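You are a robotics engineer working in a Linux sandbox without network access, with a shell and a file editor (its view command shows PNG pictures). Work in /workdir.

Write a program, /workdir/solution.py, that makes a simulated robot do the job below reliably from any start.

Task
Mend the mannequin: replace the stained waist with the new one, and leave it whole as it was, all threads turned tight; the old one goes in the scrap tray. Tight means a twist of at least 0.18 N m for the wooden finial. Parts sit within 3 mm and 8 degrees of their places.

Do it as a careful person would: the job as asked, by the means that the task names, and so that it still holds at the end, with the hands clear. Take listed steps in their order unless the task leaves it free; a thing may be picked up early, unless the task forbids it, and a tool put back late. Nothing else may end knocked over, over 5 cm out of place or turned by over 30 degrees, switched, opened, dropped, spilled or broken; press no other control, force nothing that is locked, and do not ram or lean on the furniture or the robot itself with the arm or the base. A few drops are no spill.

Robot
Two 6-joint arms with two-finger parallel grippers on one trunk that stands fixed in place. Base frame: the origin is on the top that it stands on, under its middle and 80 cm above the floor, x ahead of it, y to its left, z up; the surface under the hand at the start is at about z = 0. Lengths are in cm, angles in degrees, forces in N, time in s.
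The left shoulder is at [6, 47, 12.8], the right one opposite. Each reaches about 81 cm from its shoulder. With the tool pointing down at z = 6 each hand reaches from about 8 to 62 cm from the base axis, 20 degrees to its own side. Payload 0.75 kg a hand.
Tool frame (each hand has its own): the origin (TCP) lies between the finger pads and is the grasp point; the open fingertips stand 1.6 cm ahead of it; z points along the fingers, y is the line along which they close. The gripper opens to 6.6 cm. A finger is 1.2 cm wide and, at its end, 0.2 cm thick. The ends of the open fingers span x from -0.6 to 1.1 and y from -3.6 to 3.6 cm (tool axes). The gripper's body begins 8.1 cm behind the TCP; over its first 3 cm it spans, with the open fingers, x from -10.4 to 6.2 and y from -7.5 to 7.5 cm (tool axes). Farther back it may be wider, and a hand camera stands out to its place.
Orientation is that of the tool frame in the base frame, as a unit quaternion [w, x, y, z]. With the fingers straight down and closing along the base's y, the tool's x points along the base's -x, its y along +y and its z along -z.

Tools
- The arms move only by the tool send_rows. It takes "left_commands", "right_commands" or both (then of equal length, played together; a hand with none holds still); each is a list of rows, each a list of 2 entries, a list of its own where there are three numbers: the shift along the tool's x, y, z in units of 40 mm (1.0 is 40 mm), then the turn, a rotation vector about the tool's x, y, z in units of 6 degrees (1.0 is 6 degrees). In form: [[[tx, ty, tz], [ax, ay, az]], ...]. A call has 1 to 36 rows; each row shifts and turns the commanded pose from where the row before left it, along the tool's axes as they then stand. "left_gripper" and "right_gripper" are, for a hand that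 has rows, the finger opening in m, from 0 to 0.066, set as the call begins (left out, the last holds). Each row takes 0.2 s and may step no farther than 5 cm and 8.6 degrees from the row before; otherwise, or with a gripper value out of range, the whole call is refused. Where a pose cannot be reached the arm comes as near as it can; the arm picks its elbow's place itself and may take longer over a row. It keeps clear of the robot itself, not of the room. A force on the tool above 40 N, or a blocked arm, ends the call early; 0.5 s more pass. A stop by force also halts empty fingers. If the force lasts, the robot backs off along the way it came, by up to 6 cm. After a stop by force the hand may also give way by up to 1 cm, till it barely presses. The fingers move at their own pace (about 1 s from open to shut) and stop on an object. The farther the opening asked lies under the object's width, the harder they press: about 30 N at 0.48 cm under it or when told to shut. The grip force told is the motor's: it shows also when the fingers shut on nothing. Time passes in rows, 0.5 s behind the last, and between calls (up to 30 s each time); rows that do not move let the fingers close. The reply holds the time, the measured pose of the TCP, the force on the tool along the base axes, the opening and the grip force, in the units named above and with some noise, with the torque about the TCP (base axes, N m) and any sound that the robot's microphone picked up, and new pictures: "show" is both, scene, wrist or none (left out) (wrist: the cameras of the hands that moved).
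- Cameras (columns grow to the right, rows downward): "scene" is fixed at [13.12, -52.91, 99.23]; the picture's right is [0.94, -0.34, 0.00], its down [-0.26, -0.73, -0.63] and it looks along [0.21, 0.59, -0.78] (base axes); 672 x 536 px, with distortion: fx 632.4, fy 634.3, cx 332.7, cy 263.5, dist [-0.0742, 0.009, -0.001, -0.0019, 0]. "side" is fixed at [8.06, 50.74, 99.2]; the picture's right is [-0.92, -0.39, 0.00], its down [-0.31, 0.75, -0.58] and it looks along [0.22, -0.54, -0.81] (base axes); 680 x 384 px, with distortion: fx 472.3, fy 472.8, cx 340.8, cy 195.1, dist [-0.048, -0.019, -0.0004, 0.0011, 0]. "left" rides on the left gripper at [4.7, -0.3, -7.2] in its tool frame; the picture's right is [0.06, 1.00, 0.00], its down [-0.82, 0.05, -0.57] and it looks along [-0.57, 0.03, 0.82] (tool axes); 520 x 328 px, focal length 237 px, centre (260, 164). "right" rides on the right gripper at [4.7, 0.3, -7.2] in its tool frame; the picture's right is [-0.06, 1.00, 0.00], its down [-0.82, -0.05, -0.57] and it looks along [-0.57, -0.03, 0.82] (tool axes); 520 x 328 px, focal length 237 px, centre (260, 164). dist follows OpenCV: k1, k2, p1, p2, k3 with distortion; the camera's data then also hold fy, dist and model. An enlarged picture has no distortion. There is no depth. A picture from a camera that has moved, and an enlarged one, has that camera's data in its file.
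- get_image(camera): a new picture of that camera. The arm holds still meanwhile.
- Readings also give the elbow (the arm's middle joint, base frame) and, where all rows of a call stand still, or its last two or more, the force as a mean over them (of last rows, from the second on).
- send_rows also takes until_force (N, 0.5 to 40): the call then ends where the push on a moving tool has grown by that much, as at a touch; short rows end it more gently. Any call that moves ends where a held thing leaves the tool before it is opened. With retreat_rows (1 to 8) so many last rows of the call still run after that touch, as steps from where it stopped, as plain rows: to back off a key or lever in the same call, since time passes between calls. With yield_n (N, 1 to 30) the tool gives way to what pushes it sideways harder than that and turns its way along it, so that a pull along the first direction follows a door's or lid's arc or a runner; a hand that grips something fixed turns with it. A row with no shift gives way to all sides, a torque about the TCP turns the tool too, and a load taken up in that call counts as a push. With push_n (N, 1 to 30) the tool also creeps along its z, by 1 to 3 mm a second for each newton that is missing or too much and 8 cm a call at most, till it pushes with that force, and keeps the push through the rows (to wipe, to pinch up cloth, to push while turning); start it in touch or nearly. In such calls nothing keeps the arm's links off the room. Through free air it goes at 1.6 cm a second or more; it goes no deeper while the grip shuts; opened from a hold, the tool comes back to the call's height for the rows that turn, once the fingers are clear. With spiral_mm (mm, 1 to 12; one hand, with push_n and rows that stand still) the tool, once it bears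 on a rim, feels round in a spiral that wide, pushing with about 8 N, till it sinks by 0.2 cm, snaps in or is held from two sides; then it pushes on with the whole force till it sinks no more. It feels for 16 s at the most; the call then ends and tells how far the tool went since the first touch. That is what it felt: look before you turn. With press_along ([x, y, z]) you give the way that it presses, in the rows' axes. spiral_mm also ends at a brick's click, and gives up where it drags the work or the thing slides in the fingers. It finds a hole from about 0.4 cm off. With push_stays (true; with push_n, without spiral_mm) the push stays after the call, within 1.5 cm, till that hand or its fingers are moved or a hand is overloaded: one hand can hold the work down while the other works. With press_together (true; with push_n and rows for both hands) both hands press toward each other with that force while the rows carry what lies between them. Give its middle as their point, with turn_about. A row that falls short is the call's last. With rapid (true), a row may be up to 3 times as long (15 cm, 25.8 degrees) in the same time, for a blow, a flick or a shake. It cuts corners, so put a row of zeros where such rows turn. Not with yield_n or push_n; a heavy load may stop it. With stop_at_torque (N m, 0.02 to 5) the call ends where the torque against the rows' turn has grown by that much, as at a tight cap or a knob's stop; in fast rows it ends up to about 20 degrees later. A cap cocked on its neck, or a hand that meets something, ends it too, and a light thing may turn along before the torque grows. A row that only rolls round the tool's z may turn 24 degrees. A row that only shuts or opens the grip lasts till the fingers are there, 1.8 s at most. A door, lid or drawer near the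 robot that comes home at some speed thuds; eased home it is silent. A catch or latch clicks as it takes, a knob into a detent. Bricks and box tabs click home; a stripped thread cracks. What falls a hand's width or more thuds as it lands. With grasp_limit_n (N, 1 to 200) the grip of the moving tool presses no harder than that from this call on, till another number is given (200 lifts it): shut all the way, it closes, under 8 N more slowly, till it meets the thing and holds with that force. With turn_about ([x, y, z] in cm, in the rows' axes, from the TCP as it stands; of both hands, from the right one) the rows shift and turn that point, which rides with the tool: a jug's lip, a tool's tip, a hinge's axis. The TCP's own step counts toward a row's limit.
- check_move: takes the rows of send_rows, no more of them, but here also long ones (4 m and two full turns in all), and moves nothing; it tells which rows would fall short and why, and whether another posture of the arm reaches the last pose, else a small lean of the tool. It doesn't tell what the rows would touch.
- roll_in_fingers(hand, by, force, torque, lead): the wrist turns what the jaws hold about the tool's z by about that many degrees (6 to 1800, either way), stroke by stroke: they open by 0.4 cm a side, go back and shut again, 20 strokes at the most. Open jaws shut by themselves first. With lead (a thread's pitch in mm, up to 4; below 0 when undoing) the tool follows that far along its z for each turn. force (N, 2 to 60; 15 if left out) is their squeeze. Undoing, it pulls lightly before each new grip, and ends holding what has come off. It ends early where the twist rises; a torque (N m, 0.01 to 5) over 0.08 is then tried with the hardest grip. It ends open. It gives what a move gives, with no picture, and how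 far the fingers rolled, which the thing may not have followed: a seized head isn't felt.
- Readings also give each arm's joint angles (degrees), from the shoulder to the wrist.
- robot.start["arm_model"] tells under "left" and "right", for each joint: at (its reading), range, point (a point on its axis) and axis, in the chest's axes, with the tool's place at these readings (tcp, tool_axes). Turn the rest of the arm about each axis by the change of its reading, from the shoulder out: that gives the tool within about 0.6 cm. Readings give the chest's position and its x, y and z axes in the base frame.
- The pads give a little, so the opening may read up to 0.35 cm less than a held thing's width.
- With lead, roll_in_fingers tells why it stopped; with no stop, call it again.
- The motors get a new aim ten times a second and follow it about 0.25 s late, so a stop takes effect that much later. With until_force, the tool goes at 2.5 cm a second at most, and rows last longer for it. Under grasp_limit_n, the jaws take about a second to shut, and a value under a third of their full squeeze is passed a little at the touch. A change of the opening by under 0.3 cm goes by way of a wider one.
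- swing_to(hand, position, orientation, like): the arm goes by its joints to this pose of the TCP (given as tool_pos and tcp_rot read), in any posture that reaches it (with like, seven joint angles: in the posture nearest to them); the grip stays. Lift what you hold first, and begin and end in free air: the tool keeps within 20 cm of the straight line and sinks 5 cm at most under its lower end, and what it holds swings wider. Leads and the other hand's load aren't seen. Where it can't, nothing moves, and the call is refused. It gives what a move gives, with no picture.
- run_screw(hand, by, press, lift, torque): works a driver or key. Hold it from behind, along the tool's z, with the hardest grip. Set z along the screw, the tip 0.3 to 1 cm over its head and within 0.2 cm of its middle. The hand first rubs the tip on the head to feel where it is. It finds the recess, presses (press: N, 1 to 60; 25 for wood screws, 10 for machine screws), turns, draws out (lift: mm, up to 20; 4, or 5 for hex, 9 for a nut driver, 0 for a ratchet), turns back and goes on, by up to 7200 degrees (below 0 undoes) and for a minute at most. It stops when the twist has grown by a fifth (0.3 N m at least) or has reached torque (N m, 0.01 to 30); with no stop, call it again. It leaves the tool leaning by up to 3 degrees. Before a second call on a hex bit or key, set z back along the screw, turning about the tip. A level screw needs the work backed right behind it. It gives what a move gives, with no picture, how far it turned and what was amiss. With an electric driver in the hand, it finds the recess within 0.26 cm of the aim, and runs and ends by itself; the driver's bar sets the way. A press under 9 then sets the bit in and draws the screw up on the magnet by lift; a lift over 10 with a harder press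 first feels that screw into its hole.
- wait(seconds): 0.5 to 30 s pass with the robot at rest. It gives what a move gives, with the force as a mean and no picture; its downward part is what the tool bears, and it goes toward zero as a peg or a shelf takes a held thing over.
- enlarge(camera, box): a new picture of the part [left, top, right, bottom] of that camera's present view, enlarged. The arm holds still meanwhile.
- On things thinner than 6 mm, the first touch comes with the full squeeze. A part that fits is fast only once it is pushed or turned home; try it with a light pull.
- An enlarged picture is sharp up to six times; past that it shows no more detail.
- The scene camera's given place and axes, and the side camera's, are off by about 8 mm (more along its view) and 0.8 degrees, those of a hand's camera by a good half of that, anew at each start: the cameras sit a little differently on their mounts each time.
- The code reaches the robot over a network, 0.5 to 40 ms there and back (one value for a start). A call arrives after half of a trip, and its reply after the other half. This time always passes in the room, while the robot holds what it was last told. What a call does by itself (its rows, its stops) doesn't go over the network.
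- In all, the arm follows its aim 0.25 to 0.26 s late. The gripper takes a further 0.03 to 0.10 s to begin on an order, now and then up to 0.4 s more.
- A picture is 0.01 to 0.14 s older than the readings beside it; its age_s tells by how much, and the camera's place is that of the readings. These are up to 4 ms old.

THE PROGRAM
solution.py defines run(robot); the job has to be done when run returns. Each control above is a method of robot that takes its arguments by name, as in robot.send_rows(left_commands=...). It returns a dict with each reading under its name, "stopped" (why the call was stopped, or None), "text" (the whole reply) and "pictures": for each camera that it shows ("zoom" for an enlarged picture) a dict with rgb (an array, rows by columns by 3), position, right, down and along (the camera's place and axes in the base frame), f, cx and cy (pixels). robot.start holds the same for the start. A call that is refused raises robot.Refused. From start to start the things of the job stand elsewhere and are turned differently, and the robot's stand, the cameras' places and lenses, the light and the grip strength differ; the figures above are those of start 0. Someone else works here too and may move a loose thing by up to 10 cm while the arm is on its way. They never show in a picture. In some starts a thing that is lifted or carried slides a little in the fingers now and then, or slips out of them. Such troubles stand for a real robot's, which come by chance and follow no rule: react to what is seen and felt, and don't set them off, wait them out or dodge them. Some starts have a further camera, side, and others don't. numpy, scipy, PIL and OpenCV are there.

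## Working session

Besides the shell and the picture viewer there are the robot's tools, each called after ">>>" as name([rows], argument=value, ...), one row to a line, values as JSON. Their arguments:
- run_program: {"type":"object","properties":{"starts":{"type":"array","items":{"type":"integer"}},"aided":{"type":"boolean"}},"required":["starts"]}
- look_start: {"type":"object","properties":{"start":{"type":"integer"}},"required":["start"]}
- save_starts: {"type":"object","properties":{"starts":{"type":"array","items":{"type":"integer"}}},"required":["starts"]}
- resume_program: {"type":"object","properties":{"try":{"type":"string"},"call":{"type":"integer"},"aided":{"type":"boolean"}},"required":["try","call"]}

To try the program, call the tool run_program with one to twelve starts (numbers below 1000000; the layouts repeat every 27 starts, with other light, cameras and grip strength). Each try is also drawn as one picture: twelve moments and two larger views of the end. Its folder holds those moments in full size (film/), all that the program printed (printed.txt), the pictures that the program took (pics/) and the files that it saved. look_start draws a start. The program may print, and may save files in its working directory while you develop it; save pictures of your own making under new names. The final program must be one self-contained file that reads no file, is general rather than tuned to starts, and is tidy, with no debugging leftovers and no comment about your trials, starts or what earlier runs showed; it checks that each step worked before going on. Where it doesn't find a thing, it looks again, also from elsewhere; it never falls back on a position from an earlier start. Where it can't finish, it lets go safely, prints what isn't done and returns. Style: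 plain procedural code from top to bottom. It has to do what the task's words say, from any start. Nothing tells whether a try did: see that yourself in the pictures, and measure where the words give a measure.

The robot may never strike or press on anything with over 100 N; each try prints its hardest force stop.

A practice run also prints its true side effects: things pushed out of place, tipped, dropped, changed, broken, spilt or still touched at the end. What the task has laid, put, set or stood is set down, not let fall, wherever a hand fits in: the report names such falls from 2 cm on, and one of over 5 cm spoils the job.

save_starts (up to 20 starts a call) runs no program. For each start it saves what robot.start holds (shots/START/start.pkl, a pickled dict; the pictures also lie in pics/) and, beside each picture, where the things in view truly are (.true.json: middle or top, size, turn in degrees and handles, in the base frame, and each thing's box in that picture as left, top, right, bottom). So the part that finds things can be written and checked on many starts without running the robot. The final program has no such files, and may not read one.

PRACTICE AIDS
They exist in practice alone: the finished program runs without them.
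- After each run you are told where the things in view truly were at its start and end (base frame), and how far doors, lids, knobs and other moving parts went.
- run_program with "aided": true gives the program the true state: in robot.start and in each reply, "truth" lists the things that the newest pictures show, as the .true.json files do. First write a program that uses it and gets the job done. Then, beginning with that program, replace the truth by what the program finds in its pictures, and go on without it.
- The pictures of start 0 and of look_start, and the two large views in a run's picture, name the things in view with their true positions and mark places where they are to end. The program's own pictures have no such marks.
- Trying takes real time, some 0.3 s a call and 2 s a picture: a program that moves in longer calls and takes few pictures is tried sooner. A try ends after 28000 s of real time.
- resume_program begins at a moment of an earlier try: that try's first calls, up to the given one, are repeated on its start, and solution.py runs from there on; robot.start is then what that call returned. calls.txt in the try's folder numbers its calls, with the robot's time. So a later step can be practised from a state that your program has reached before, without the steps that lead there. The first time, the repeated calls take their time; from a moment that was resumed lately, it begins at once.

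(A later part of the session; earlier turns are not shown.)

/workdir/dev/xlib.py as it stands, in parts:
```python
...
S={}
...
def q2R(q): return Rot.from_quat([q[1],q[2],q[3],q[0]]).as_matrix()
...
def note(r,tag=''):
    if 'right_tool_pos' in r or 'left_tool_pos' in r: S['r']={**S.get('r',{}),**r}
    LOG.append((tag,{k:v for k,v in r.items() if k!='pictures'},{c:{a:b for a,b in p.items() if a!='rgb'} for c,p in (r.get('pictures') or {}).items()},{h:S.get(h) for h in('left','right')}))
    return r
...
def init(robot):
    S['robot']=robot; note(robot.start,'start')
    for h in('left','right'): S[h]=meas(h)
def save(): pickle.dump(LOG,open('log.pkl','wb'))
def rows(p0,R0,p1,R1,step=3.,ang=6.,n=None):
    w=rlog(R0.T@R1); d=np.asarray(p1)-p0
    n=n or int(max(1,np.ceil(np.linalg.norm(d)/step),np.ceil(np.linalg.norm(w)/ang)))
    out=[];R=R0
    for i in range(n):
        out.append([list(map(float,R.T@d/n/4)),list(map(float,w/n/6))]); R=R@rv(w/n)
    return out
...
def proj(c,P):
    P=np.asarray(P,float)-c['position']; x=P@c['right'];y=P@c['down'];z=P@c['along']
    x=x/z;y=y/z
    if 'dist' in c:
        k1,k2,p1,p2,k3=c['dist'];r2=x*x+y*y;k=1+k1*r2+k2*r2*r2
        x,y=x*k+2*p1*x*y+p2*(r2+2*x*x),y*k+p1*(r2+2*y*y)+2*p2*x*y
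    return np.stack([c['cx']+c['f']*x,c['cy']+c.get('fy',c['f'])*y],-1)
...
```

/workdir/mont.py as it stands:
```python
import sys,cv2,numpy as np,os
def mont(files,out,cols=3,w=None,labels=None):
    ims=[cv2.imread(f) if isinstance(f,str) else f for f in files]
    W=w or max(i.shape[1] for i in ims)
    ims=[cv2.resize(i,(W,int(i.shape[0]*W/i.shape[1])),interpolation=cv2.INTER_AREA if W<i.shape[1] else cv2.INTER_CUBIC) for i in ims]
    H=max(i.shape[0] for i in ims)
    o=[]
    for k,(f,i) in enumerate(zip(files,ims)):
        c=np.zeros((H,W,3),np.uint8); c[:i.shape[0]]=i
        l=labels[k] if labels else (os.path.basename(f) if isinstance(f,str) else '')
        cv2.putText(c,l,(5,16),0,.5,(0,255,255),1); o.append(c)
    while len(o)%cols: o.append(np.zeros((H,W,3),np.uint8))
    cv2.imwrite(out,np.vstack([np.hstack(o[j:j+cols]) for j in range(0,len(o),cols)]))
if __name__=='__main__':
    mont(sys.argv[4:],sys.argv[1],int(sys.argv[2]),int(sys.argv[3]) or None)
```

View /workdir/v/a.png

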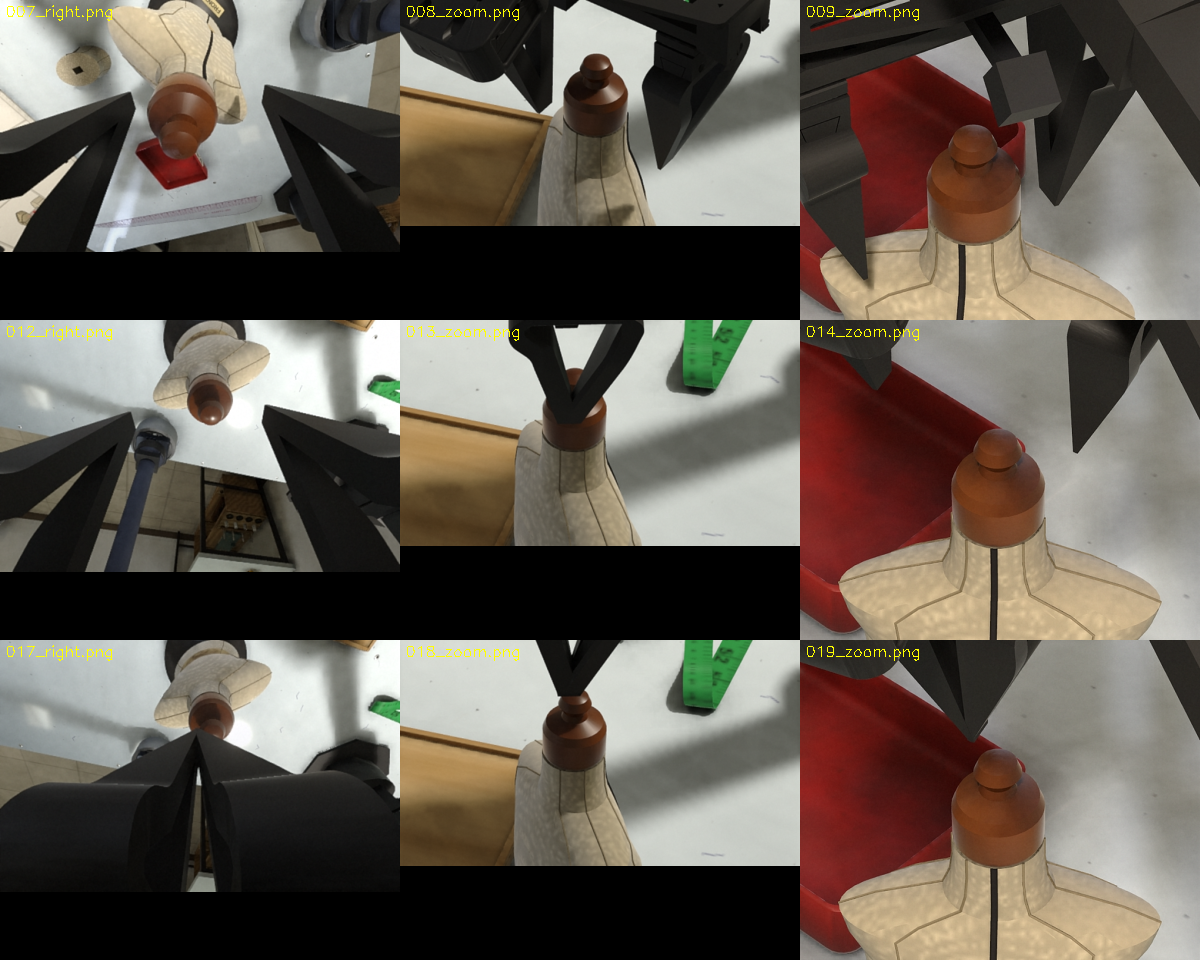

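```bash
cd /workdir; R=runs/007_start1; ls -l --time-style=full-iso $R $R/pics | head -30; cat $R/calls.txt; ls -l --time-style=full-iso solution.py; python3 - <<'EOF'
import pickle
L=pickle.load(open('runs/007_start1/log.pkl','rb'))
print([ (k,type(v)) for k,v in L[-1][1].items()])
print(L[-1][1]['truth'][:2] if isinstance(L[-1][1]['truth'],list) else L[-1][1]['truth'].keys())
EOF
```

```text
runs/007_start1:
total 1072
-rw-r--r-- 1 agent agent     299 1970-01-01 00:00:00.000000000 +0000 calls.txt
drwxr-xr-x 2 agent agent    4096 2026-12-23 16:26:23.218156974 +0000 film
-rw-r--r-- 1 agent agent 1021133 1970-01-01 00:00:00.000000000 +0000 film.png
-rw-r--r-- 1 agent agent   48570 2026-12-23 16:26:14.092255325 +0000 log.pkl
drwxr-xr-x 2 agent agent    4096 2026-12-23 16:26:14.075840286 +0000 pics
-rw-r--r-- 1 agent agent    2433 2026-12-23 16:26:14.086156641 +0000 printed.txt
-rw-r--r-- 1 agent agent    4517 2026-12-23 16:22:57.302759015 +0000 solution.py

runs/007_start1/pics:
total 5392
-rw-r--r-- 1 agent agent    195 1970-01-01 00:00:00.000000000 +0000 000_left.json
-rw-r--r-- 1 agent agent 263103 1970-01-01 00:00:00.000000000 +0000 000_left.png
-rw-r--r-- 1 agent agent    197 1970-01-01 00:00:00.000000000 +0000 000_right.json
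-rw-r--r-- 1 agent agent 231069 1970-01-01 00:00:00.000000000 +0000 000_right.png
-rw-r--r-- 1 agent agent    275 1970-01-01 00:00:00.000000000 +0000 000_scene.json
-rw-r--r-- 1 agent agent 565066 1970-01-01 00:00:00.000000000 +0000 000_scene.png
-rw-r--r-- 1 agent agent    269 1970-01-01 00:00:00.000000000 +0000 000_side.json
-rw-r--r-- 1 agent agent 359002 1970-01-01 00:00:00.000000000 +0000 000_side.png
-rw-r--r-- 1 agent agent    195 1970-01-01 00:00:00.000000000 +0000 002_right.json
-rw-r--r-- 1 agent agent 232779 1970-01-01 00:00:00.000000000 +0000 002_right.png
-rw-r--r-- 1 agent agent    194 1970-01-01 00:00:00.000000000 +0000 003_zoom.json
-rw-r--r-- 1 agent agent 298410 1970-01-01 00:00:00.000000000 +0000 003_zoom.png
-rw-r--r-- 1 agent agent    196 1970-01-01 00:00:00.000000000 +0000 004_zoom.json
-rw-r--r-- 1 agent agent 469999 1970-01-01 00:00:00.000000000 +0000 004_zoom.png
-rw-r--r-- 1 agent agent    193 1970-01-01 00:00:00.000000000 +0000 007_right.json
-rw-r--r-- 1 agent agent 235961 1970-01-01 00:00:00.000000000 +0000 007_right.png
-rw-r--r-- 1 agent agent    194 1970-01-01 00:00:00.000000000 +0000 008_zoom.json
-rw-r--r-- 1 agent agent 304947 1970-01-01 00:00:00.000000000 +0000 008_zoom.png
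1 3.6 s send_rows
2 3.6 s get_image
3 3.6 s enlarge
4 3.6 s enlarge
5 5.4 s send_rows
6 5.4 s get_image
7 5.4 s enlarge
8 5.4 s enlarge
9 75.1 s roll_in_fingers
10 75.1 s get_image
11 75.1 s enlarge
12 75.1 s enlarge
13 80.2 s roll_in_fingers
14 80.2 s get_image
15 80.2 s enlarge
16 80.2 s enlarge
-rw-r--r-- 1 agent agent 4517 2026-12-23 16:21:17.369621951 +0000 solution.py
[('stopped', <class 'NoneType'>), ('text', <class 'str'>), ('6.91 times; it has an f, cx and cy of its own', <class 'str'>), ('truth', <class 'list'>)]
[{'name': 'mannequin stand', 'centre': [21.9, -5.9, 13.0], 'size': [14.4, 14.4, 26.0], 'yaw': -53.0, 'tilt': 0, 'foot_top_z': [0.0, 26.1]}, {'name': 'hip section', 'centre': [21.9, -5.9, 7.8], 'size': [9.6, 6.6, 6.0], 'yaw': -53.0, 'tilt': 0, 'foot_top_z': [4.8, 10.8]}]
```

```bash
cd /workdir; cat > dev/off.py <<'EOF'
import json,cv2,numpy as np,pickle,glob,os
def load(png):
    c=json.load(open(png[:-4]+'.json'))
    for k in('position','right','down','along','dist'):
        if k in c: c[k]=np.array(c[k],float)
    c['rgb']=cv2.imread(png)[:,:,::-1].copy(); return c
EOF
python3 - <<'EOF'
import sys; sys.path.insert(0,'dev')
from off import *; from xlib import *
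def rect(c,o,ex,ez,xr,zr,s=45):
    X,Z=np.meshgrid(np.arange(xr[0],xr[1],1/s),np.arange(zr[1],zr[0],-1/s))
    u=proj(c,o+X[...,None]*ex+Z[...,None]*ez).astype(np.float32)
    im=cv2.remap(c['rgb'][:,:,::-1],u[...,0],u[...,1],cv2.INTER_CUBIC)
    for z in range(int(zr[0])+1,int(zr[1])+1):
        y=int((zr[1]-z)*s); cv2.line(im,(0,y),(12,y),(0,255,0),1); cv2.putText(im,str(z),(14,y+4),0,.4,(0,255,0))
    for x in range(int(xr[0]),int(xr[1])+1):
        u=int((x-xr[0])*s); cv2.line(im,(u,0),(u,10),(0,255,0),1); cv2.putText(im,str(x),(u-4,22),0,.4,(0,255,0))
    return im
o=np.array([32,-4,0.]);ex=np.array([1.,0,0]);ez=np.array([0,0,1.])
a=rect(load('runs/005_start0/pics/014_zoom.png'),o,ex,ez,(-5,5),(7,29))
b=rect(load('runs/005_start0/pics/015_zoom.png'),o,ex,ez,(-5,5),(7,29))
m=(a.sum(2)==0)[...,None]; a=np.where(m,b,a)
ex=np.array([np.cos(np.radians(-63)),np.sin(np.radians(-63)),0])
c=rect(load('runs/004_start1/pics/006_zoom.png'),np.array([20.9,-5.8,0]),ex,ez,(-7,7),(7,29))
cv2.imwrite('v/a.png',np.hstack([a,c]))
EOF
```

```text
(no output)
```

View /workdir/v/a.png

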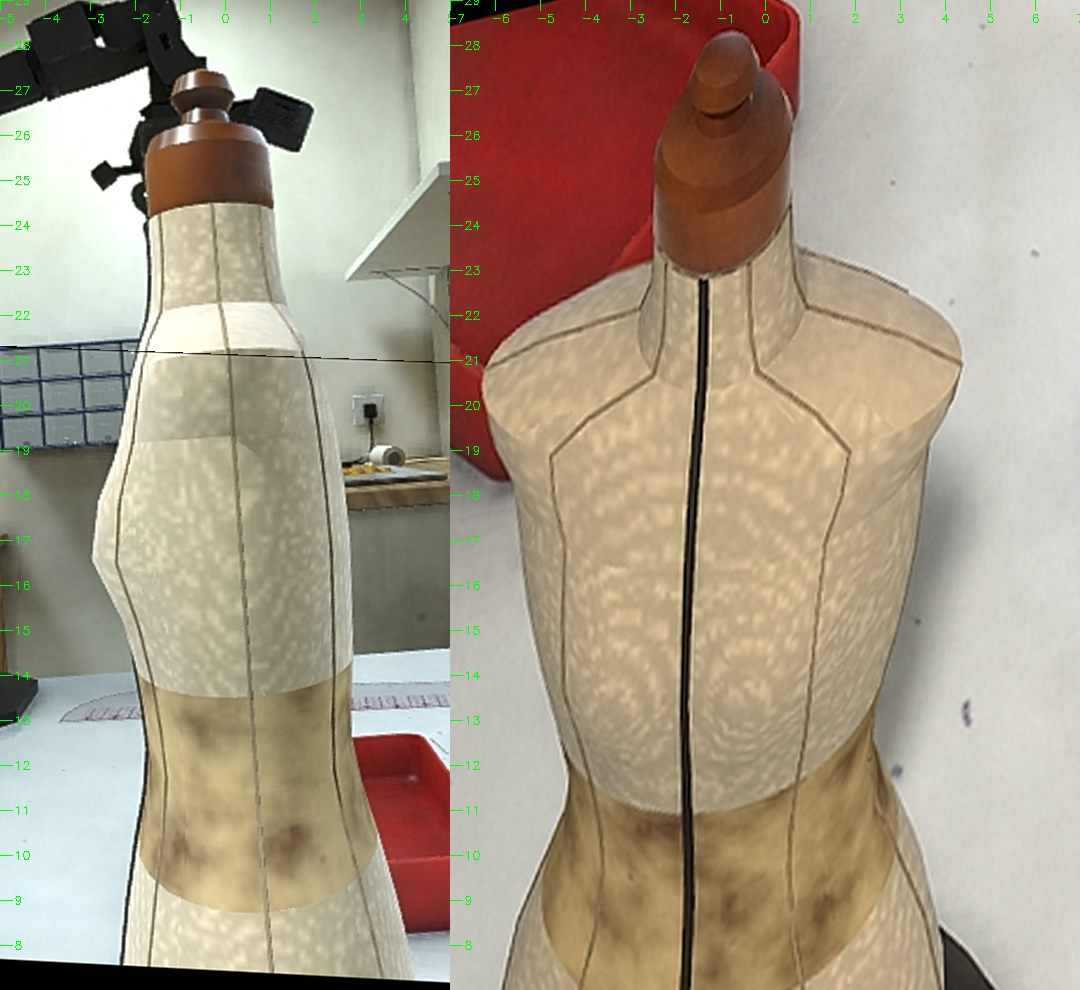

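```bash
cd /workdir; python3 - <<'EOF'
import pickle
L=pickle.load(open('runs/005_start0/log.pkl','rb'))
for i in (22,23):
    print(i,[l for l in L[i][1]['text'].split('\n') if not l.startswith(('left','chest'))], L[i][1]['stopped'])
import json
for i in range(27):
    for c in ['scene','side','left','right']:
        T=[t for t in json.load(open(f'shots/{i}/pics/000_{c}.true.json'))['things'] if 'leaflet' in t['name']]
        if T: print(i,T[0]); break
L=pickle.load(open('runs/005_start0/log.pkl','rb'))
print([t for t in L[-1][1]['truth'] if 'leaf' in t['name']])
for i in range(27):
    s=pickle.load(open(f'shots/{i}/start.pkl','rb'))
    if i%5==0: print(s['arm_model']['right']['point'][0],s['arm_model']['left']['point'][0],s['pictures']['side']['position'], s['pictures']['side']['rgb'].shape, s['pictures']['scene']['f'],s['pictures']['side']['f'], s['pictures']['right']['f'],s['pictures']['left']['f'])
EOF
```

```text
22 ['t: 20.4', 'right_tool_pos: [26.07, -14.27, 20.16]', 'right_tcp_rot: [0.434, -0.433, 0.751, 0.245]', 'right_contact_force: [0.2, -0.6, 4.6]', 'right_ft_torque: [-0.19, 0.12, 0.06]', 'right_grip_width: 6.6', 'right_gripper_force: 0.1', 'right_joint angles: [57.7, -22.7, 0.0, 137.5, 14.8, 5.7, -16.2]', 'right_elbow: [2.7, -52.19, 42.81]', "right hand out of reach, approached as far as the arm can: row 1 (row 1: the arm can't take that pose from this posture; short by 1.6 cm and 6.0 degrees)", "right joints allow a turn about the tool's z of: [200.0, -170.0]"] None
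23 ['t: 21.3', 'right_tool_pos: [25.89, -14.07, 18.46]', 'right_tcp_rot: [0.435, -0.433, 0.751, 0.243]', 'right_contact_force: [1.5, 0.4, 3.3]', 'right_ft_torque: [-0.13, 0.19, 0.05]', 'right_grip_width: 6.6', 'right_gripper_force: 0.1', 'right_joint angles: [58.6, -20.8, 0.0, 139.6, 18.4, 1.6, -19.5]', 'right_elbow: [3.39, -51.3, 43.0]', "right hand out of reach, approached as far as the arm can: row 1 (row 1: the arm can't take that pose from this posture; short by 1.3 cm and 0.0 degrees)", "right joints allow a turn about the tool's z of: [290.0, -230.0]"] None
[{'name': 'mannequin leaflet', 'centre': [67.2, -4.0, 13.3], 'size': [42.0, 19.3, 26.5], 'yaw': -90.0, 'tilt': 0, 'foot_top_z': [0.0, 26.5]}]
[6.0, -47.0, -4.8] [6.0, 47.0, -4.8] [ 8.06 50.74 99.2 ] (384, 680, 3) 632.4 472.3 236.7 236.7
[6.0, -47.0, -4.8] [6.0, 47.0, -4.8] [ -3.58  77.34 120.54] (384, 680, 3) 578.0 501.9 236.7 236.7
[6.0, -47.0, -4.8] [6.0, 47.0, -4.8] [-5.13 57.08 88.18] (384, 680, 3) 601.1 472.6 236.7 236.7
[6.0, -47.0, -4.8] [6.0, 47.0, -4.8] [ -1.24  46.93 100.35] (384, 680, 3) 670.1 501.9 236.7 236.7
[6.0, -47.0, -4.8] [6.0, 47.0, -4.8] [ -6.95  76.4  121.15] (384, 680, 3) 670.1 501.9 236.7 236.7
[6.0, -47.0, -4.8] [6.0, 47.0, -4.8] [ 3.21 52.74 97.58] (384, 680, 3) 670.1 501.9 236.7 236.7
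```

```bash
cd /workdir; python3 - <<'EOF'
import sys; sys.path.insert(0,'dev')
from off import *; from xlib import *
from mont import mont
ims=[]
for i in (0,5,9,10):
    s=pickle.load(open(f'shots/{i}/start.pkl','rb'))
    for h in('left','right'):
        im=s['pictures'][h]['rgb'][90:230,110:410,::-1]
        im=(255*(im/255.)**.55).astype(np.uint8)
        ims.append(cv2.resize(im,None,fx=2,fy=2,interpolation=cv2.INTER_CUBIC))
        c=s['pictures'][h]; R=q2R(s[h+'_tcp_rot']); p=np.array(s[h+'_tool_pos'])
        if i<6: print(h,R.T@(c['position']-p),np.round(R.T@np.stack([c['right'],c['down'],c['along']],1),4).T.tolist())
mont(ims,'v/a.png',2)
EOF
```

```text
left [ 4.62 -0.25 -7.23] [[0.0609, 0.9981, -0.0004], [-0.8166, 0.0497, -0.5751], [-0.5739, 0.0354, 0.8181]]
right [ 4.73  0.24 -7.03] [[-0.0594, 0.9983, -0.0015], [-0.8168, -0.0494, -0.5748], [-0.5739, -0.0328, 0.8182]]
left [ 4.68 -0.24 -7.19] [[0.0599, 0.9983, -0.0013], [-0.8163, 0.0483, -0.5757], [-0.5747, 0.0354, 0.8176]]
right [ 4.73  0.22 -7.04] [[-0.0591, 0.9982, 0.0005], [-0.8168, -0.0481, -0.5749], [-0.5738, -0.0344, 0.8182]]
```

View /workdir/v/a.png

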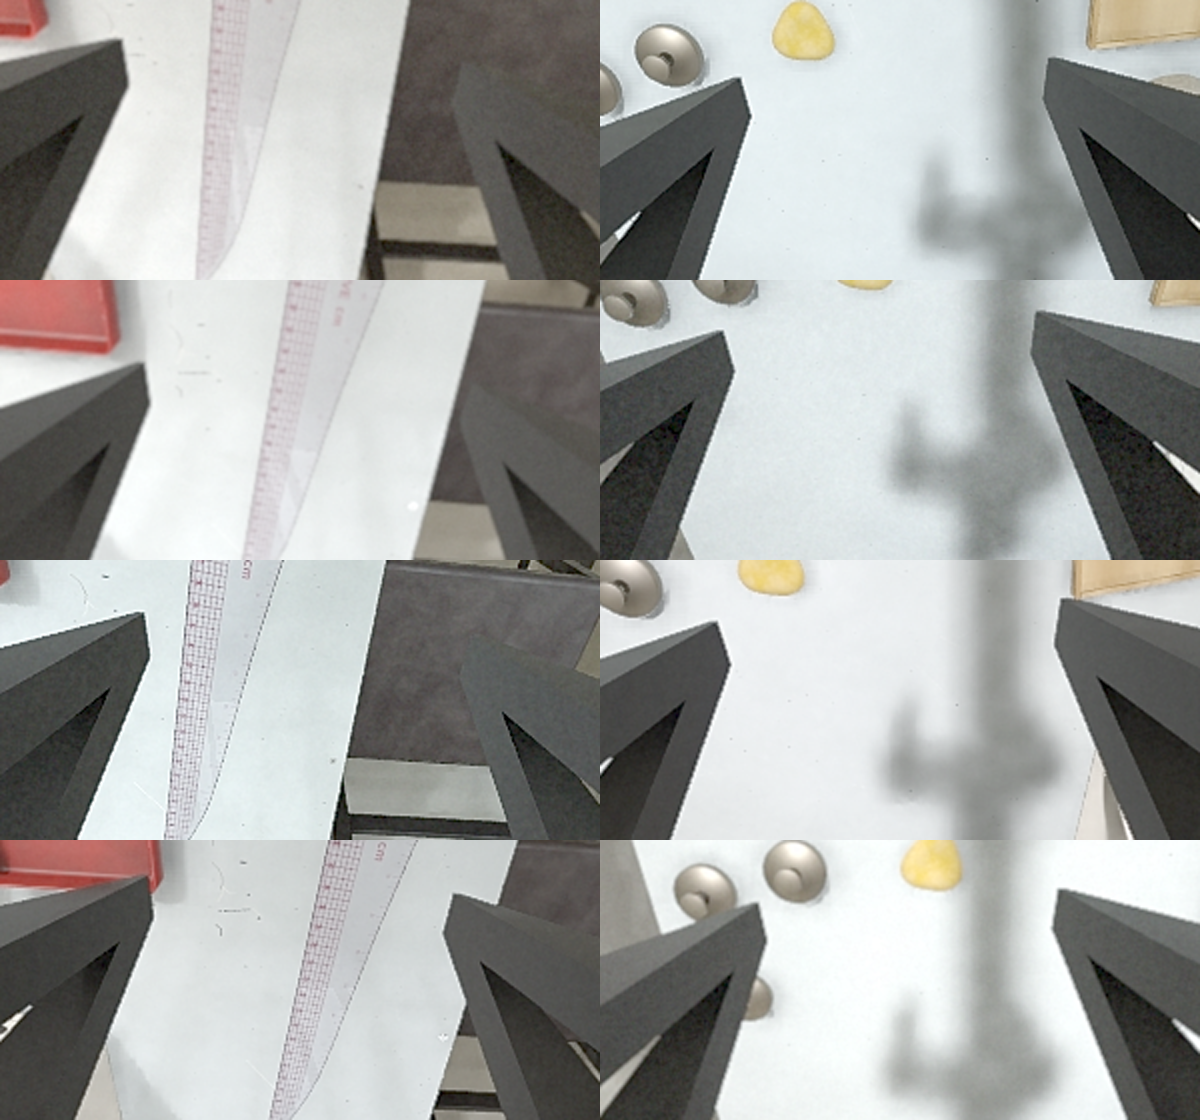

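```bash
cd /workdir; cat > dev/p0_head.py <<'EOF'
import cv2
import numpy as np
from scipy.spatial.transform import Rotation

UP = np.array([0.0, 0.0, 1.0])


# ---------------------------------------------------------------- poses (4 x 4, cm and degrees)

def turn(vector):
    return Rotation.from_rotvec(np.radians(np.array(vector, float))).as_matrix()


def turn_of(matrix):
    return np.degrees(Rotation.from_matrix(matrix).as_rotvec())


def pose(place=(0, 0, 0), axes=np.eye(3)):
    result = np.eye(4)
    result[:3, :3], result[:3, 3] = axes, place
    return result


def upright(x, y, z, yaw):
    return pose([x, y, z], turn([0, 0, yaw]))


def shifted(frame, shift):
    return pose(frame[:3, 3] + shift, frame[:3, :3])


def inverse(frame):
    return pose(-frame[:3, :3].T @ frame[:3, 3], frame[:3, :3].T)


def carry(frame, points):
    return np.asarray(points, float) @ frame[:3, :3].T + frame[:3, 3]


def unit(vector):
    return vector / (np.linalg.norm(vector, axis=-1, keepdims=True) + 1e-12)


def wrap(angle):
    return (angle + 180) % 360 - 180


def heading(vector):
    return np.degrees(np.arctan2(vector[1], vector[0]))


def yaw_of(frame):
    return heading(frame[:3, 0])


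def tilt_of(frame):
    return np.degrees(np.arccos(np.clip(frame[2, 2], -1, 1)))


def swing(start, end):
    """The least turn, as a rotation vector, that takes one unit vector to another."""
    axis = np.cross(start, end)
    return unit(axis) * np.degrees(np.arctan2(np.linalg.norm(axis), start @ end))


def stepped(frame, step, pivot):
    """The frame turned by step[3:] about the pivot and shifted by step[:3]."""
    axes = turn(step[3:])
    return pose(pivot + step[:3] - axes @ pivot, axes) @ frame

EOF
cat > dev/p2_vision.py <<'EOF'

# ---------------------------------------------------------------- pictures

def view_of(picture):
    """A picture with its camera's data and its logarithmic colour planes."""
    frame = pose(picture["position"], np.stack([picture[k] for k in ("right", "down", "along")], 1))
    frame[:3, :3] = Rotation.from_matrix(frame[:3, :3]).as_matrix()
    red, green, blue = cv2.split(np.log(picture["rgb"].astype(np.float32) + 20))
    planes = cv2.merge([0.35 * red + 0.45 * green + 0.2 * blue, red - blue, red - green])
    return {"frame": frame, "f": np.array([picture["f"], picture.get("fy", picture["f"])]),
            "centre": np.array([picture["cx"], picture["cy"]]) - 0.5,
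            "dist": picture.get("dist", np.zeros(5)), "rgb": picture["rgb"], "planes": planes,
            "size": np.array(picture["rgb"].shape[1::-1])}


def project(view, points):
    local = (np.asarray(points, float) - view["frame"][:3, 3]) @ view["frame"][:3, :3]
    flat = np.clip(local[..., :2] / np.maximum(local[..., 2:], 0.1), -1.6, 1.6)
    if np.any(view["dist"]):
        k1, k2, p1, p2, _ = view["dist"]
        x, y = flat[..., 0], flat[..., 1]
        r2 = np.minimum(x * x + y * y, 1.2)
        scale = 1 + k1 * r2 + k2 * r2 * r2
        flat = np.stack([x * scale + 2 * p1 * x * y + p2 * (r2 + 2 * x * x),
                         y * scale + 2 * p2 * x * y + p1 * (r2 + 2 * y * y)], -1)
    return view["centre"] + view["f"] * flat


def in_picture(view, pixels, margin=2):
    return np.all((pixels > margin) & (pixels < view["size"] - 1 - margin), -1)


def sample(image, pixels):
    """The image's values at a two-dimensional array of pixel positions."""
    return cv2.remap(image, pixels.astype(np.float32), None, cv2.INTER_LINEAR,
                     borderMode=cv2.BORDER_REPLICATE)


def pixels_per_cm(view, point):
    return view["f"][0] / max(1.0, (point - view["frame"][:3, 3]) @ view["frame"][:3, 2])


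# ---------------------------------------------------------------- what a shape looks like

def surface(shape, level, angle):
    """Points on a stack of rings; level counts the rings from the foot, angle goes round."""
    rings = shape["rings"]
    z, a, b, offset = (np.interp(level, np.arange(len(rings)), column) for column in rings.T)
    x, y = np.cos(angle), np.sin(angle)
    return np.stack(np.broadcast_arrays(a * x, offset + b * y, z), -1)


def facing(shape, level, angle, eye):
    """The cosine between the surface's normal and the line of sight."""
    point = surface(shape, level, angle)
    normal = np.cross(surface(shape, level, angle + 1e-3) - point, surface(shape, level + 1e-3, angle) - point)
    return np.sum(unit(normal * 1e6) * unit(eye - point), -1)


def contains(shape, points, margin):
    z, a, b, offset = shape["rings"].T
    height = points[..., 2]
    x = points[..., 0] / np.maximum(np.interp(height, z, a) - margin, 1e-3)
    y = (points[..., 1] - np.interp(height, z, offset)) / np.maximum(np.interp(height, z, b) - margin, 1e-3)
    return (height > z[0] + margin) & (height < z[-1] - margin) & (x * x + y * y < 1)


def ring_marks(shape, eye, spacing):
    """Level, angle, direction (0 upward, 1 round) and kind of the lines that show on a shape."""
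    rings, marks = shape["rings"], []
    last = len(rings) - 1
    count = int(np.clip(2 * np.pi * rings[:, 1:3].mean() / spacing, 24, 120))
    angles = (np.arange(count) + 0.5) * 2 * np.pi / count
    for band in range(last):
        count = max(1, int(np.linalg.norm(rings[band + 1, :3] - rings[band, :3]) / spacing))
        levels = band + (np.arange(count) + 0.5) / count
        cosine = facing(shape, levels[:, None], angles[None], eye)
        following = np.roll(cosine, -1, 1)
        for i, j in zip(*np.nonzero(cosine * following < 0)):
            share = cosine[i, j] / (cosine[i, j] - following[i, j])
            marks.append((levels[i], angles[j] + share * (angles[1] - angles[0]), 0, EDGE))
        for seam, kind in shape.get("seams", ()):
            shown = facing(shape, levels, np.radians(seam), eye) > 0.3
            marks += [(level, np.radians(seam), 0, kind) for level in levels[shown]]
    for ring in range(last + 1):
        below = facing(shape, ring - 0.01, angles, eye) > 0 if ring else np.full(len(angles), eye[2] < rings[0, 0])
        above = (facing(shape, ring + 0.01, angles, eye) > 0 if ring < last
                 else np.full(len(angles), eye[2] > rings[-1, 0]))
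        every = max(1, int(rings[:, 1:3].mean() / max(rings[ring, 1:3].mean(), 0.1)))
        marks += [(ring, angle, 1, EDGE) for angle in angles[below != above][::every]]
        if ring in (0, last):
            marks += [(ring, angle, 1, CREASE) for angle in angles[below & above][::every]]
    return np.array(marks, float).reshape(-1, 4)


def along_line(start, end, spacing):
    start, end = np.array(start, float), np.array(end, float)
    count = max(2, int(np.linalg.norm(end - start) / spacing))
    points = start + ((np.arange(count) + 0.5) / count)[:, None] * (end - start)
    return points, np.tile(unit(end - start), (count, 1))


def shape_lines(shape, eye, spacing):
    """Points, directions and kinds of the lines on a shape, in its own frame, seen from the eye."""
    pieces = []
    if "rings" in shape:
        level, angle, around, kind = ring_marks(shape, eye, spacing).T
        points = surface(shape, level, angle)
        ahead = surface(shape, level + 1e-3 * (1 - around), angle + 1e-3 * around)
        pieces.append((points, unit((ahead - points) * 1e3), kind))
    for start, end, one_side, other_side in shape.get("edges", ()):
        sight = unit(eye - np.array(start))
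        shown = [sight @ side > 0.02 for side in (one_side, other_side)]
        if any(shown):
            points, directions = along_line(start, end, spacing / 2)
            pieces.append((points, directions, np.full(len(points), CREASE if all(shown) else EDGE)))
    if not pieces:
        return np.zeros((0, 3)), np.zeros((0, 3)), np.zeros(0)
    return tuple(np.concatenate(column) for column in zip(*pieces))


def hidden(points, eye, solids):
    """Which points lie behind one of the solids, each a shape with its pose."""
    reach = np.linalg.norm(eye - points, axis=1)
    steps = np.minimum(np.geomspace(0.12, 16, 40)[None], 0.95 * reach[:, None])
    rays = points[:, None] + steps[..., None] * unit(eye - points)[:, None]
    result = np.zeros(len(points), bool)
    for shape, frame in solids:
        if "rings" in shape:
            result |= contains(shape, carry(inverse(frame), rays), 0.03).any(1)
        elif "opening" in shape:
            x, y, z = np.moveaxis(carry(inverse(frame), rays), -1, 0)
            back, out = FINGERTIP + 0.1 - z, np.abs(y) - shape["opening"] / 2
            result |= ((back > 0) & (np.abs(x) < 0.8 + 0.45 * back) & (out > 0) & (out < 0.6 + 0.5 * back)).any(1)
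    return result


def body_lines(view, body, frame, others=(), spacing=None):
    """The visible lines of a body (shapes with their poses in it), in the body's frame."""
    eye = view["frame"][:3, 3]
    solids = [(shape, frame @ place) for shape, place in body]
    spacing = spacing or max(0.1, 5 / pixels_per_cm(view, solids[-1][1][:3, 3]))
    points, directions, kinds, owners = [], [], [], []
    for index, (shape, place) in enumerate(body):
        point, direction, kind = shape_lines(shape, carry(inverse(frame @ place), eye), spacing)
        points.append(carry(place, point))
        directions.append(direction @ place[:3, :3].T)
        kinds.append(kind)
        owners.append(np.full(len(kind), index))
    points, directions, kinds, owners = map(np.concatenate, (points, directions, kinds, owners))
    placed = carry(frame, points)
    keep = in_picture(view, project(view, placed), 4)
    keep &= np.abs(np.sum(directions @ frame[:3, :3].T * unit(placed - eye), 1)) < 0.97
    keep[keep] = ~hidden(placed[keep], eye, solids + list(others))
    return points[keep], directions[keep], kinds[keep].astype(int), owners[keep]


def line_pixels(view, frame, points, directions):
    pixels = project(view, carry(frame, points))
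    tangents = unit(project(view, carry(frame, points + 0.01 * directions)) - pixels)
    return pixels, tangents


def line_evidence(view, pixels, tangents, kinds, scale, reach):
    """How strongly (0 to 1) each line shows at each half-pixel offset across it."""
    widths = {SEAM: max(1.3, 0.075 * scale), TAPE: max(1.6, 0.19 * scale)}
    pad = int(2 * max(widths.values())) + 5
    offsets = np.arange(-2 * reach - pad, 2 * reach + pad + 1) / 2
    normals = tangents[:, ::-1] * [1, -1]
    grid = pixels[:, None] + offsets[None, :, None] * normals[:, None]
    profile = sum(sample(view["planes"], grid + k * tangents[:, None]) for k in (-2, -1, 0, 1, 2)) / 5
    profile = cv2.GaussianBlur(profile, (7, 1), 1.0)
    rise = np.linalg.norm((np.roll(profile, -2, 1) - np.roll(profile, 2, 1)) * [1, 1.6, 1.6], axis=-1)
    strength = rise / np.where(kinds == CREASE, 0.08, 0.11)[:, None]
    for kind, limit in ((SEAM, 0.07), (TAPE, 0.45)):
        gap = int(round(2 * widths[kind]))
        light = cv2.blur(profile[..., 0], (gap // 4 * 2 + 1, 1))
        left, right = np.roll(light, gap, 1) - light, np.roll(light, -gap, 1) - light
        dip = np.minimum((left + right) / 2, 1.6 * np.minimum(left, right))
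        strength = np.where((kinds == kind)[:, None], np.maximum(dip, 0) / limit, strength)
    strength = np.where(in_picture(view, grid, 1), strength, 0)
    return offsets[pad:-pad], normals, strength[:, pad:-pad]


def line_peaks(offsets, strength):
    """The four best places of each line, to a fraction of a pixel, and their worth."""
    left, middle, right = strength[:, :-2], strength[:, 1:-1], strength[:, 2:]
    peak = np.where((middle > left) & (middle >= right), middle, 0)
    shift = np.clip(0.25 * (left - right) / np.minimum(left - 2 * middle + right, -1e-6), -0.25, 0.25)
    best = np.argsort(-peak, 1)[:, :4]
    peak = np.take_along_axis(peak, best, 1)
    return np.take_along_axis(offsets[1:-1] + shift, best, 1), peak ** 2 / (1 + peak ** 2)


def refine(views, body, frame, prior, spread, pivot, others=(), reaches=(8, 5, 3)):
    """Draws the body's lines onto those in the views; gives the pose and the share of lines met.

    The pose is held to the prior by the spread (cm and degrees) about the pivot, a point of the body."""
    for reach in reaches:
        centre = carry(frame, pivot)
        slopes, places, worth, noise = [], [], [], []
        for view in views:
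            points, directions, kinds, _ = body_lines(view, body, frame, others)
            if len(points) < 8:
                continue
            scale = pixels_per_cm(view, carry(frame, points.mean(0)))
            pixels, tangents = line_pixels(view, frame, points, directions)
            offsets, normals, strength = line_evidence(view, pixels, tangents, kinds, scale, reach + 1)
            place, value = line_peaks(offsets, strength)
            moved = [project(view, carry(stepped(frame, 0.01 * axis, centre), points)) for axis in np.eye(6)]
            slopes.append(np.stack([np.sum((m - pixels) * normals, 1) / 0.01 for m in moved], 1))
            places.append(place)
            worth.append(value)
            noise.append(np.full(len(points), 0.45 + 0.012 * scale))
        if not slopes:
            return frame, 0.0
        slopes, places, worth, noise = map(np.concatenate, (slopes, places, worth, noise))
        away = np.concatenate([centre - carry(prior, pivot), turn_of(frame[:3, :3] @ prior[:3, :3].T)])
        stiffness, step = np.diag(1 / np.square(spread)), np.zeros(6)
        for width in np.geomspace(reach / 2, reach / 6, 7):
            width = np.maximum(width, noise)
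            misses = places - (slopes @ step)[:, None]
            votes = worth * np.exp(-0.5 * (misses / width[:, None]) ** 2)
            total = votes.sum(1) + 1e-9
            weights = total / (total + 0.25) / (3 * width) ** 2
            pull = slopes.T @ (weights * (votes * misses).sum(1) / total) - stiffness @ (away + step)
            step += np.linalg.solve(slopes.T @ (weights[:, None] * slopes) + stiffness, pull)
        frame = stepped(frame, step, centre)
    misses = places - (slopes @ step)[:, None]
    return frame, float((worth * np.exp(-0.5 * (misses / (1.5 * noise[:, None])) ** 2)).max(1).mean())

EOF
cat > dev/p1_shapes.py <<'EOF'

EDGE, CREASE, SEAM, TAPE = range(4)
FINGERTIP = 1.6
PS = 35
SEAMS = [(-90, TAPE)] + [(a, SEAM) for a in (0, 180, -90 - PS, -90 + PS, 90 - PS, 90 + PS)]
def bore(z, sign, hx=0.75, hy=0.55):
    c = [(hx, hy, z), (-hx, hy, z), (-hx, -hy, z), (hx, -hy, z)]
    return [(c[i], c[i - 1], sign * UP, sign * UP) for i in range(4)]
def section(rings):
    rings = np.array(rings, float)
    return {"rings": rings, "seams": SEAMS, "edges": bore(0, -1) + bore(rings[-1, 0], 1)}
def turned(profile):
    return {"rings": np.array([(z, r, r, 0) for z, r in profile], float)}
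SHAPES = {
 "hip": section([(0,4.4,3.0,0),(2,4.8,3.3,0),(4,4.5,3.1,0),(6,3.8,2.7,0)]),
 "waist": section([(0,3.8,2.7,0),(1.5,3.4,2.35,0),(2.6,3.3,2.3,0),(4,3.5,2.45,0)]),
 "bust": section([(0,3.5,2.45,0),(2.2,4.1,2.8,-.2),(3.5,4.3,2.7,-.2),(5,4.5,2.4,0)]),
 "shoulder": section([(0,4.5,2.4,0),(1.4,5.2,2.1,0),(2.8,1.8,1.6,0)]),
 "neck": section([(0,1.8,1.6,0),(1,1.55,1.48,0),(2.2,1.5,1.45,0)]),
 "finial": turned([(0,1.45),(1.4,1.45),(1.8,1.25),(2.1,.5),(2.4,.45),(2.75,.75),(3.2,.6),(3.4,.3)]),
 "base": turned([(0,7.2),(.8,7.2),(1.8,2)]),
}
FOOT = {"base":0,"hip": 4.8, "waist": 10.8, "bust": 14.8, "shoulder": 19.8, "neck": 22.6, "finial": 24.8}
EOF
cat > dev/vis.py <<'EOF'
import os
_d=os.path.dirname(__file__)
for _f in ('p0_head','p1_shapes','p2_vision'): exec(compile(open(f'{_d}/{_f}.py').read(),_f,'exec'))
import sys; sys.path.insert(0,_d); sys.path.insert(0,_d+'/..')
from off import load
from mont import mont
import pickle,json,glob
np.set_printoptions(precision=2, suppress=True, linewidth=170)
def draw(view,body,frame,others=(),im=None,k=1):
    if im is None: im=cv2.resize(view['rgb'][:,:,::-1],None,fx=k,fy=k,interpolation=cv2.INTER_CUBIC)
    p,d,kd,_=body_lines(view,body,frame,others)
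    for u,c in zip(project(view,carry(frame,p)),kd):
        cv2.circle(im,tuple(np.round(((u+.5)*k-.5)*16).astype(int)),14,[(0,255,0),(255,255,0),(255,0,255),(0,0,255)][c],-1,cv2.LINE_AA,4)
    return im
def whole(names=("base","hip","waist","bust","shoulder","neck","finial")): return [(SHAPES[n],pose([0,0,FOOT[n]])) for n in names]
EOF
cat > dev/t1.py <<'EOF'
from vis import *
import time
ims=[]
for fs,F,sh in [(['004_start1/pics/006_zoom'],upright(20.9,-5.8,0,-63),None),(['005_start0/pics/014_zoom','005_start0/pics/015_zoom'],upright(32,-4,0,-90),None)]:
    vs=[view_of(load(f'runs/{f}.png')) for f in fs]
    t=time.time()
    G,s=refine(vs,whole(),F,F,[1,1,1,3,3,3],[0,0,18],reaches=(40,30,20,12,8,5,3))
    print(s,G[:3,3],turn_of(G[:3,:3]@F[:3,:3].T),time.time()-t)
    ims+=[draw(v,whole(),G) for v in vs]
mont(ims,'v/a.png',3)
EOF
python3 dev/t1.py
```

```text
0.5373070846632376 [19.65 -5.7   0.51] [-0.26  0.56  0.66] 0.3616929054260254
0.6255680353456665 [33.51 -3.43 -0.41] [-0.38 -4.28  0.62] 0.38199615478515625
```

View /workdir/v/a.png

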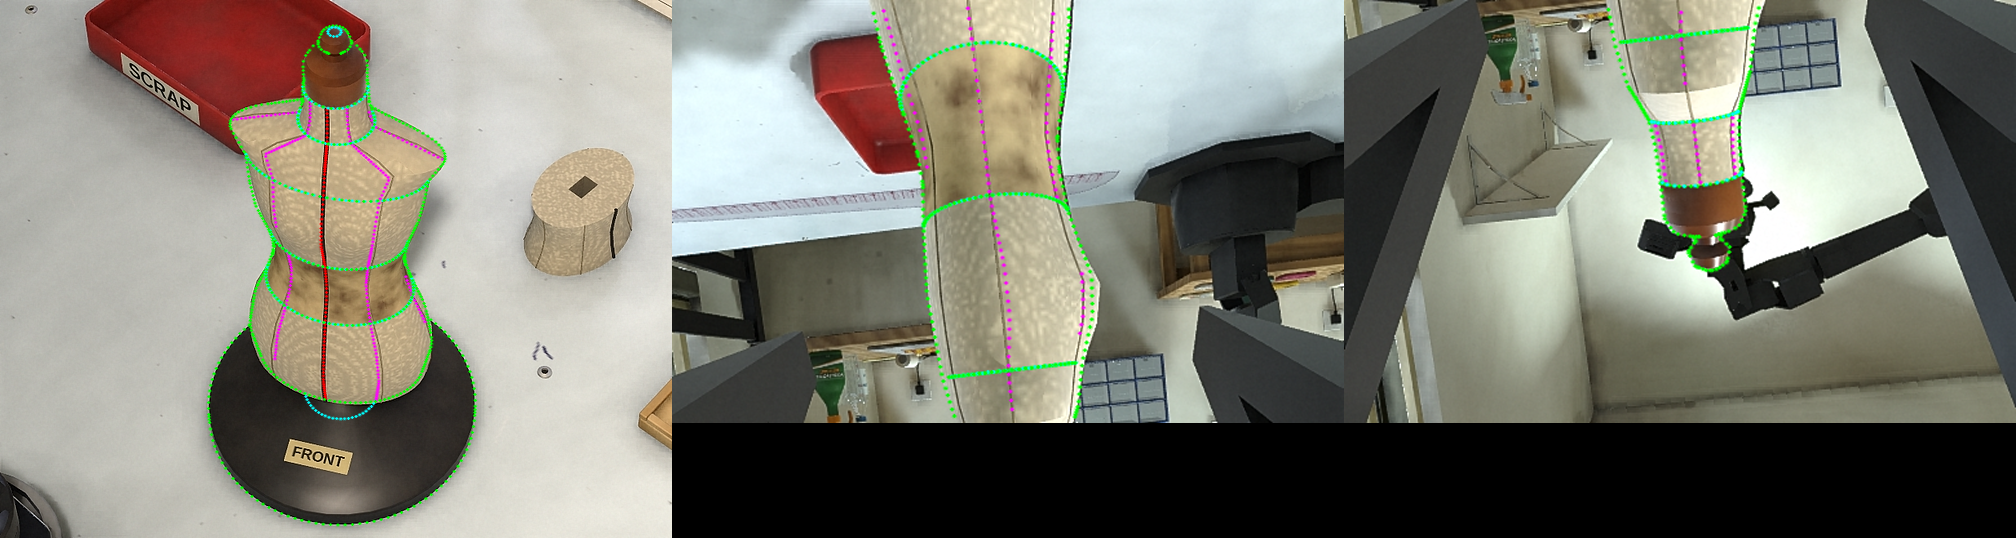

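```bash
cd /workdir; cat > dev/p3_kin.py <<'EOF'

# ---------------------------------------------------------------- the arms' geometry

SIDE = {"left": 1, "right": -1}
UPPER_ARM, FOREARM, HAND = np.array([5.955, 30.0]), 30.0, 20.0
JOINT_LOW = np.array([-170, -100, 20, -168, 0, -168])
JOINT_HIGH = np.array([170, 67, 168, 168, 122, 168])


def shoulder_of(hand):
    return np.array([6.0, 47.0 * SIDE[hand], 12.8])


def arm_chain(hand, joints):
    """The elbow, the wrist and the tool's pose at these joint angles."""
    base = turn([0, 0, joints[0]])
    elbow = shoulder_of(hand) + base @ turn([0, joints[1], 0]) @ [UPPER_ARM[0], 0, UPPER_ARM[1]]
    forearm = base @ turn([0, joints[1] + joints[2], 0])
    wrist = elbow + FOREARM * forearm[:, 2]
    axes = forearm @ turn([0, 0, joints[3]]) @ turn([0, joints[4], 0]) @ turn([0, 0, joints[5]])
    return elbow, wrist, pose(wrist + HAND * axes[:, 2], axes)


def joints_for(hand, tool):
    """The joint angles for a tool pose, with the elbow up and the wrist not flipped, or None."""
    reach = tool[:3, 3] - HAND * tool[:3, 2] - shoulder_of(hand)
    out, span, upper = np.hypot(*reach[:2]), np.linalg.norm(reach), np.linalg.norm(UPPER_ARM)
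    cosine = (span ** 2 - upper ** 2 - FOREARM ** 2) / (2 * upper * FOREARM)
    if abs(cosine) >= 1:
        return None
    bend, offset = np.arccos(cosine), np.arctan2(*UPPER_ARM)
    lift = np.arctan2(out, reach[2]) - np.arctan2(FOREARM * np.sin(bend), upper + FOREARM * cosine)
    first = [heading(reach), np.degrees(lift - offset), np.degrees(bend + offset)]
    rest = (turn([0, 0, first[0]]) @ turn([0, first[1] + first[2], 0])).T @ tool[:3, :3]
    return np.array(first + [heading(rest[:, 2]), np.degrees(np.arccos(np.clip(rest[2, 2], -1, 1))),
                             heading([-rest[2, 0], rest[2, 1]])])


def tool_pose(place, bearing, lean, roll=0):
    """The tool leaning from straight down toward the bearing, its camera on the lower side."""
    return pose(place, turn([0, 0, bearing]) @ turn([0, 180 - lean, 0]) @ turn([0, 0, roll]))

EOF
cat > dev/e3.py <<'EOF'
def both(tl,tr,n=None,tail=0,tag='',step=3.,ang=6.,**kw):
    rl=rows(*S['left'],tl[:3,3],tl[:3,:3],step,ang,n); rr=rows(*S['right'],tr[:3,3],tr[:3,:3],step,ang,n)
    n=max(len(rl),len(rr))
    z=[[[0,0,0],[0,0,0]]]*tail
    rl=rows(*S['left'],tl[:3,3],tl[:3,:3],n=n)+z; rr=rows(*S['right'],tr[:3,3],tr[:3,:3],n=n)+z
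    S['left']=(tl[:3,3].copy(),tl[:3,:3].copy()); S['right']=(tr[:3,3].copy(),tr[:3,:3].copy())
    return note(S['robot'].send_rows(left_commands=rl,right_commands=rr,**kw),tag)
def run(robot):
    init(robot)
    L=tool_pose([36,27,22],-75,0); R=tool_pose([33,-22,22],85,55)
    both(L,R,tag='go')
    for g in (6.6,5,3,1):
        both(L,R,n=1,tail=4,left_gripper=g/100,right_gripper=g/100,tag='grip')
        note(robot.enlarge(camera='left',box=[130,70,390,234]),'fing')
        note(robot.enlarge(camera='right',box=[130,70,390,234]),'fing')
    for ax in np.eye(3):
        for s in [.2]*4+[-.2]*8+[.2]*4:
            L=shifted(L,ax*s);R=shifted(R,ax*s); both(L,R,tag='small')
    for d,st in (([0,0,-6],1.5),([0,0,6],1.5),([0,0,-6],.6),([0,0,6],.6),([0,0,-6],3),([0,0,6],3),([4,0,0],1.5),([-4,0,0],1.5),([0,-4,0],1.5),([0,4,0],1.5)):
        L=shifted(L,d);R=shifted(R,d); both(L,R,step=st,tag='big%s'%st)
        both(L,R,n=1,tail=3,tag='still')
    note(robot.wait(seconds=3),'wait')
    save()
EOF
cat dev/p0_head.py dev/p3_kin.py dev/xlib.py dev/e3.py > solution.py
```

```text
(no output)
```

>>> run_program(starts=[0])

```text
start 0: the program ran to its end; ended at 77 s after 82 calls; force stops 0; side effects: none; picture: runs/008_start0/film.png
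truly, at the start (base frame, cm): mannequin stand middle [32.0, -4.0, 13.0], turned -90.0 degrees; hip section middle [32.0, -4.0, 7.8], turned -90.0 degrees; waist middle [48.0, -23.3, 2.0], turned 91.0 degrees; bust section middle [31.8, -4.0, 17.3], turned -90.0 degrees; shoulder section middle [32.0, -4.0, 21.2], turned -90.0 degrees; neck section middle [32.0, -4.0, 23.7], turned -90.0 degrees; wooden finial middle [32.0, -4.0, 26.5], turned -90.0 degrees; stained waist middle [32.0, -4.0, 12.8], turned -90.0 degrees; scrap tray top [36.0, 18.0, 0.4], turned -90.0 degrees; yellow tailor chalk middle [37.6, -56.2, 0.4], turned -70.0 degrees; green tape measure middle [25.6, -61.0, 0.2], its own corners [[21.7, -54.7, 0.0], [27.1, -51.8, 0.0], [25.3, -52.3, 0.0], [19.9, -55.3, 0.0]], 97% lying open; curved ruler middle [47.7, 42.6, 0.1], turned -97.0 degrees; pattern weight middle [38.0, -68.0, 2.0], turned -90.0 degrees; spare part board middle [36.0, -25.0, 0.7], turned -90.0 degrees; scrap tray middle [36.0, 18.0, 1.5], turned -90.0 degrees; pattern weight middle [40.0, -76.5, 2.0], turned -90.0 degrees
truly, at the end (base frame, cm): mannequin stand middle [32.0, -4.0, 13.0], turned -90.0 degrees; hip section middle [32.0, -4.0, 7.8], turned -90.0 degrees; waist middle [48.0, -23.3, 2.0], turned 91.0 degrees; bust section middle [31.8, -4.0, 17.3], turned -90.0 degrees; shoulder section middle [32.0, -4.0, 21.2], turned -90.0 degrees; neck section middle [32.0, -4.0, 23.7], turned -90.0 degrees; wooden finial middle [32.0, -4.0, 26.5], turned -90.0 degrees; stained waist middle [32.0, -4.0, 12.8], turned -90.0 degrees; scrap tray top [36.0, 18.0, 0.4], turned -90.0 degrees; spare part board middle [36.0, -25.0, 0.7], turned -90.0 degrees; scrap tray middle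 [36.0, 18.0, 1.5], turned -90.0 degrees; curved ruler middle [47.7, 42.6, 0.1], turned -97.0 degrees; yellow tailor chalk middle [37.6, -56.2, 0.4], turned -70.0 degrees; mannequin leaflet middle [67.2, -4.0, 13.3], turned -90.0 degrees
```

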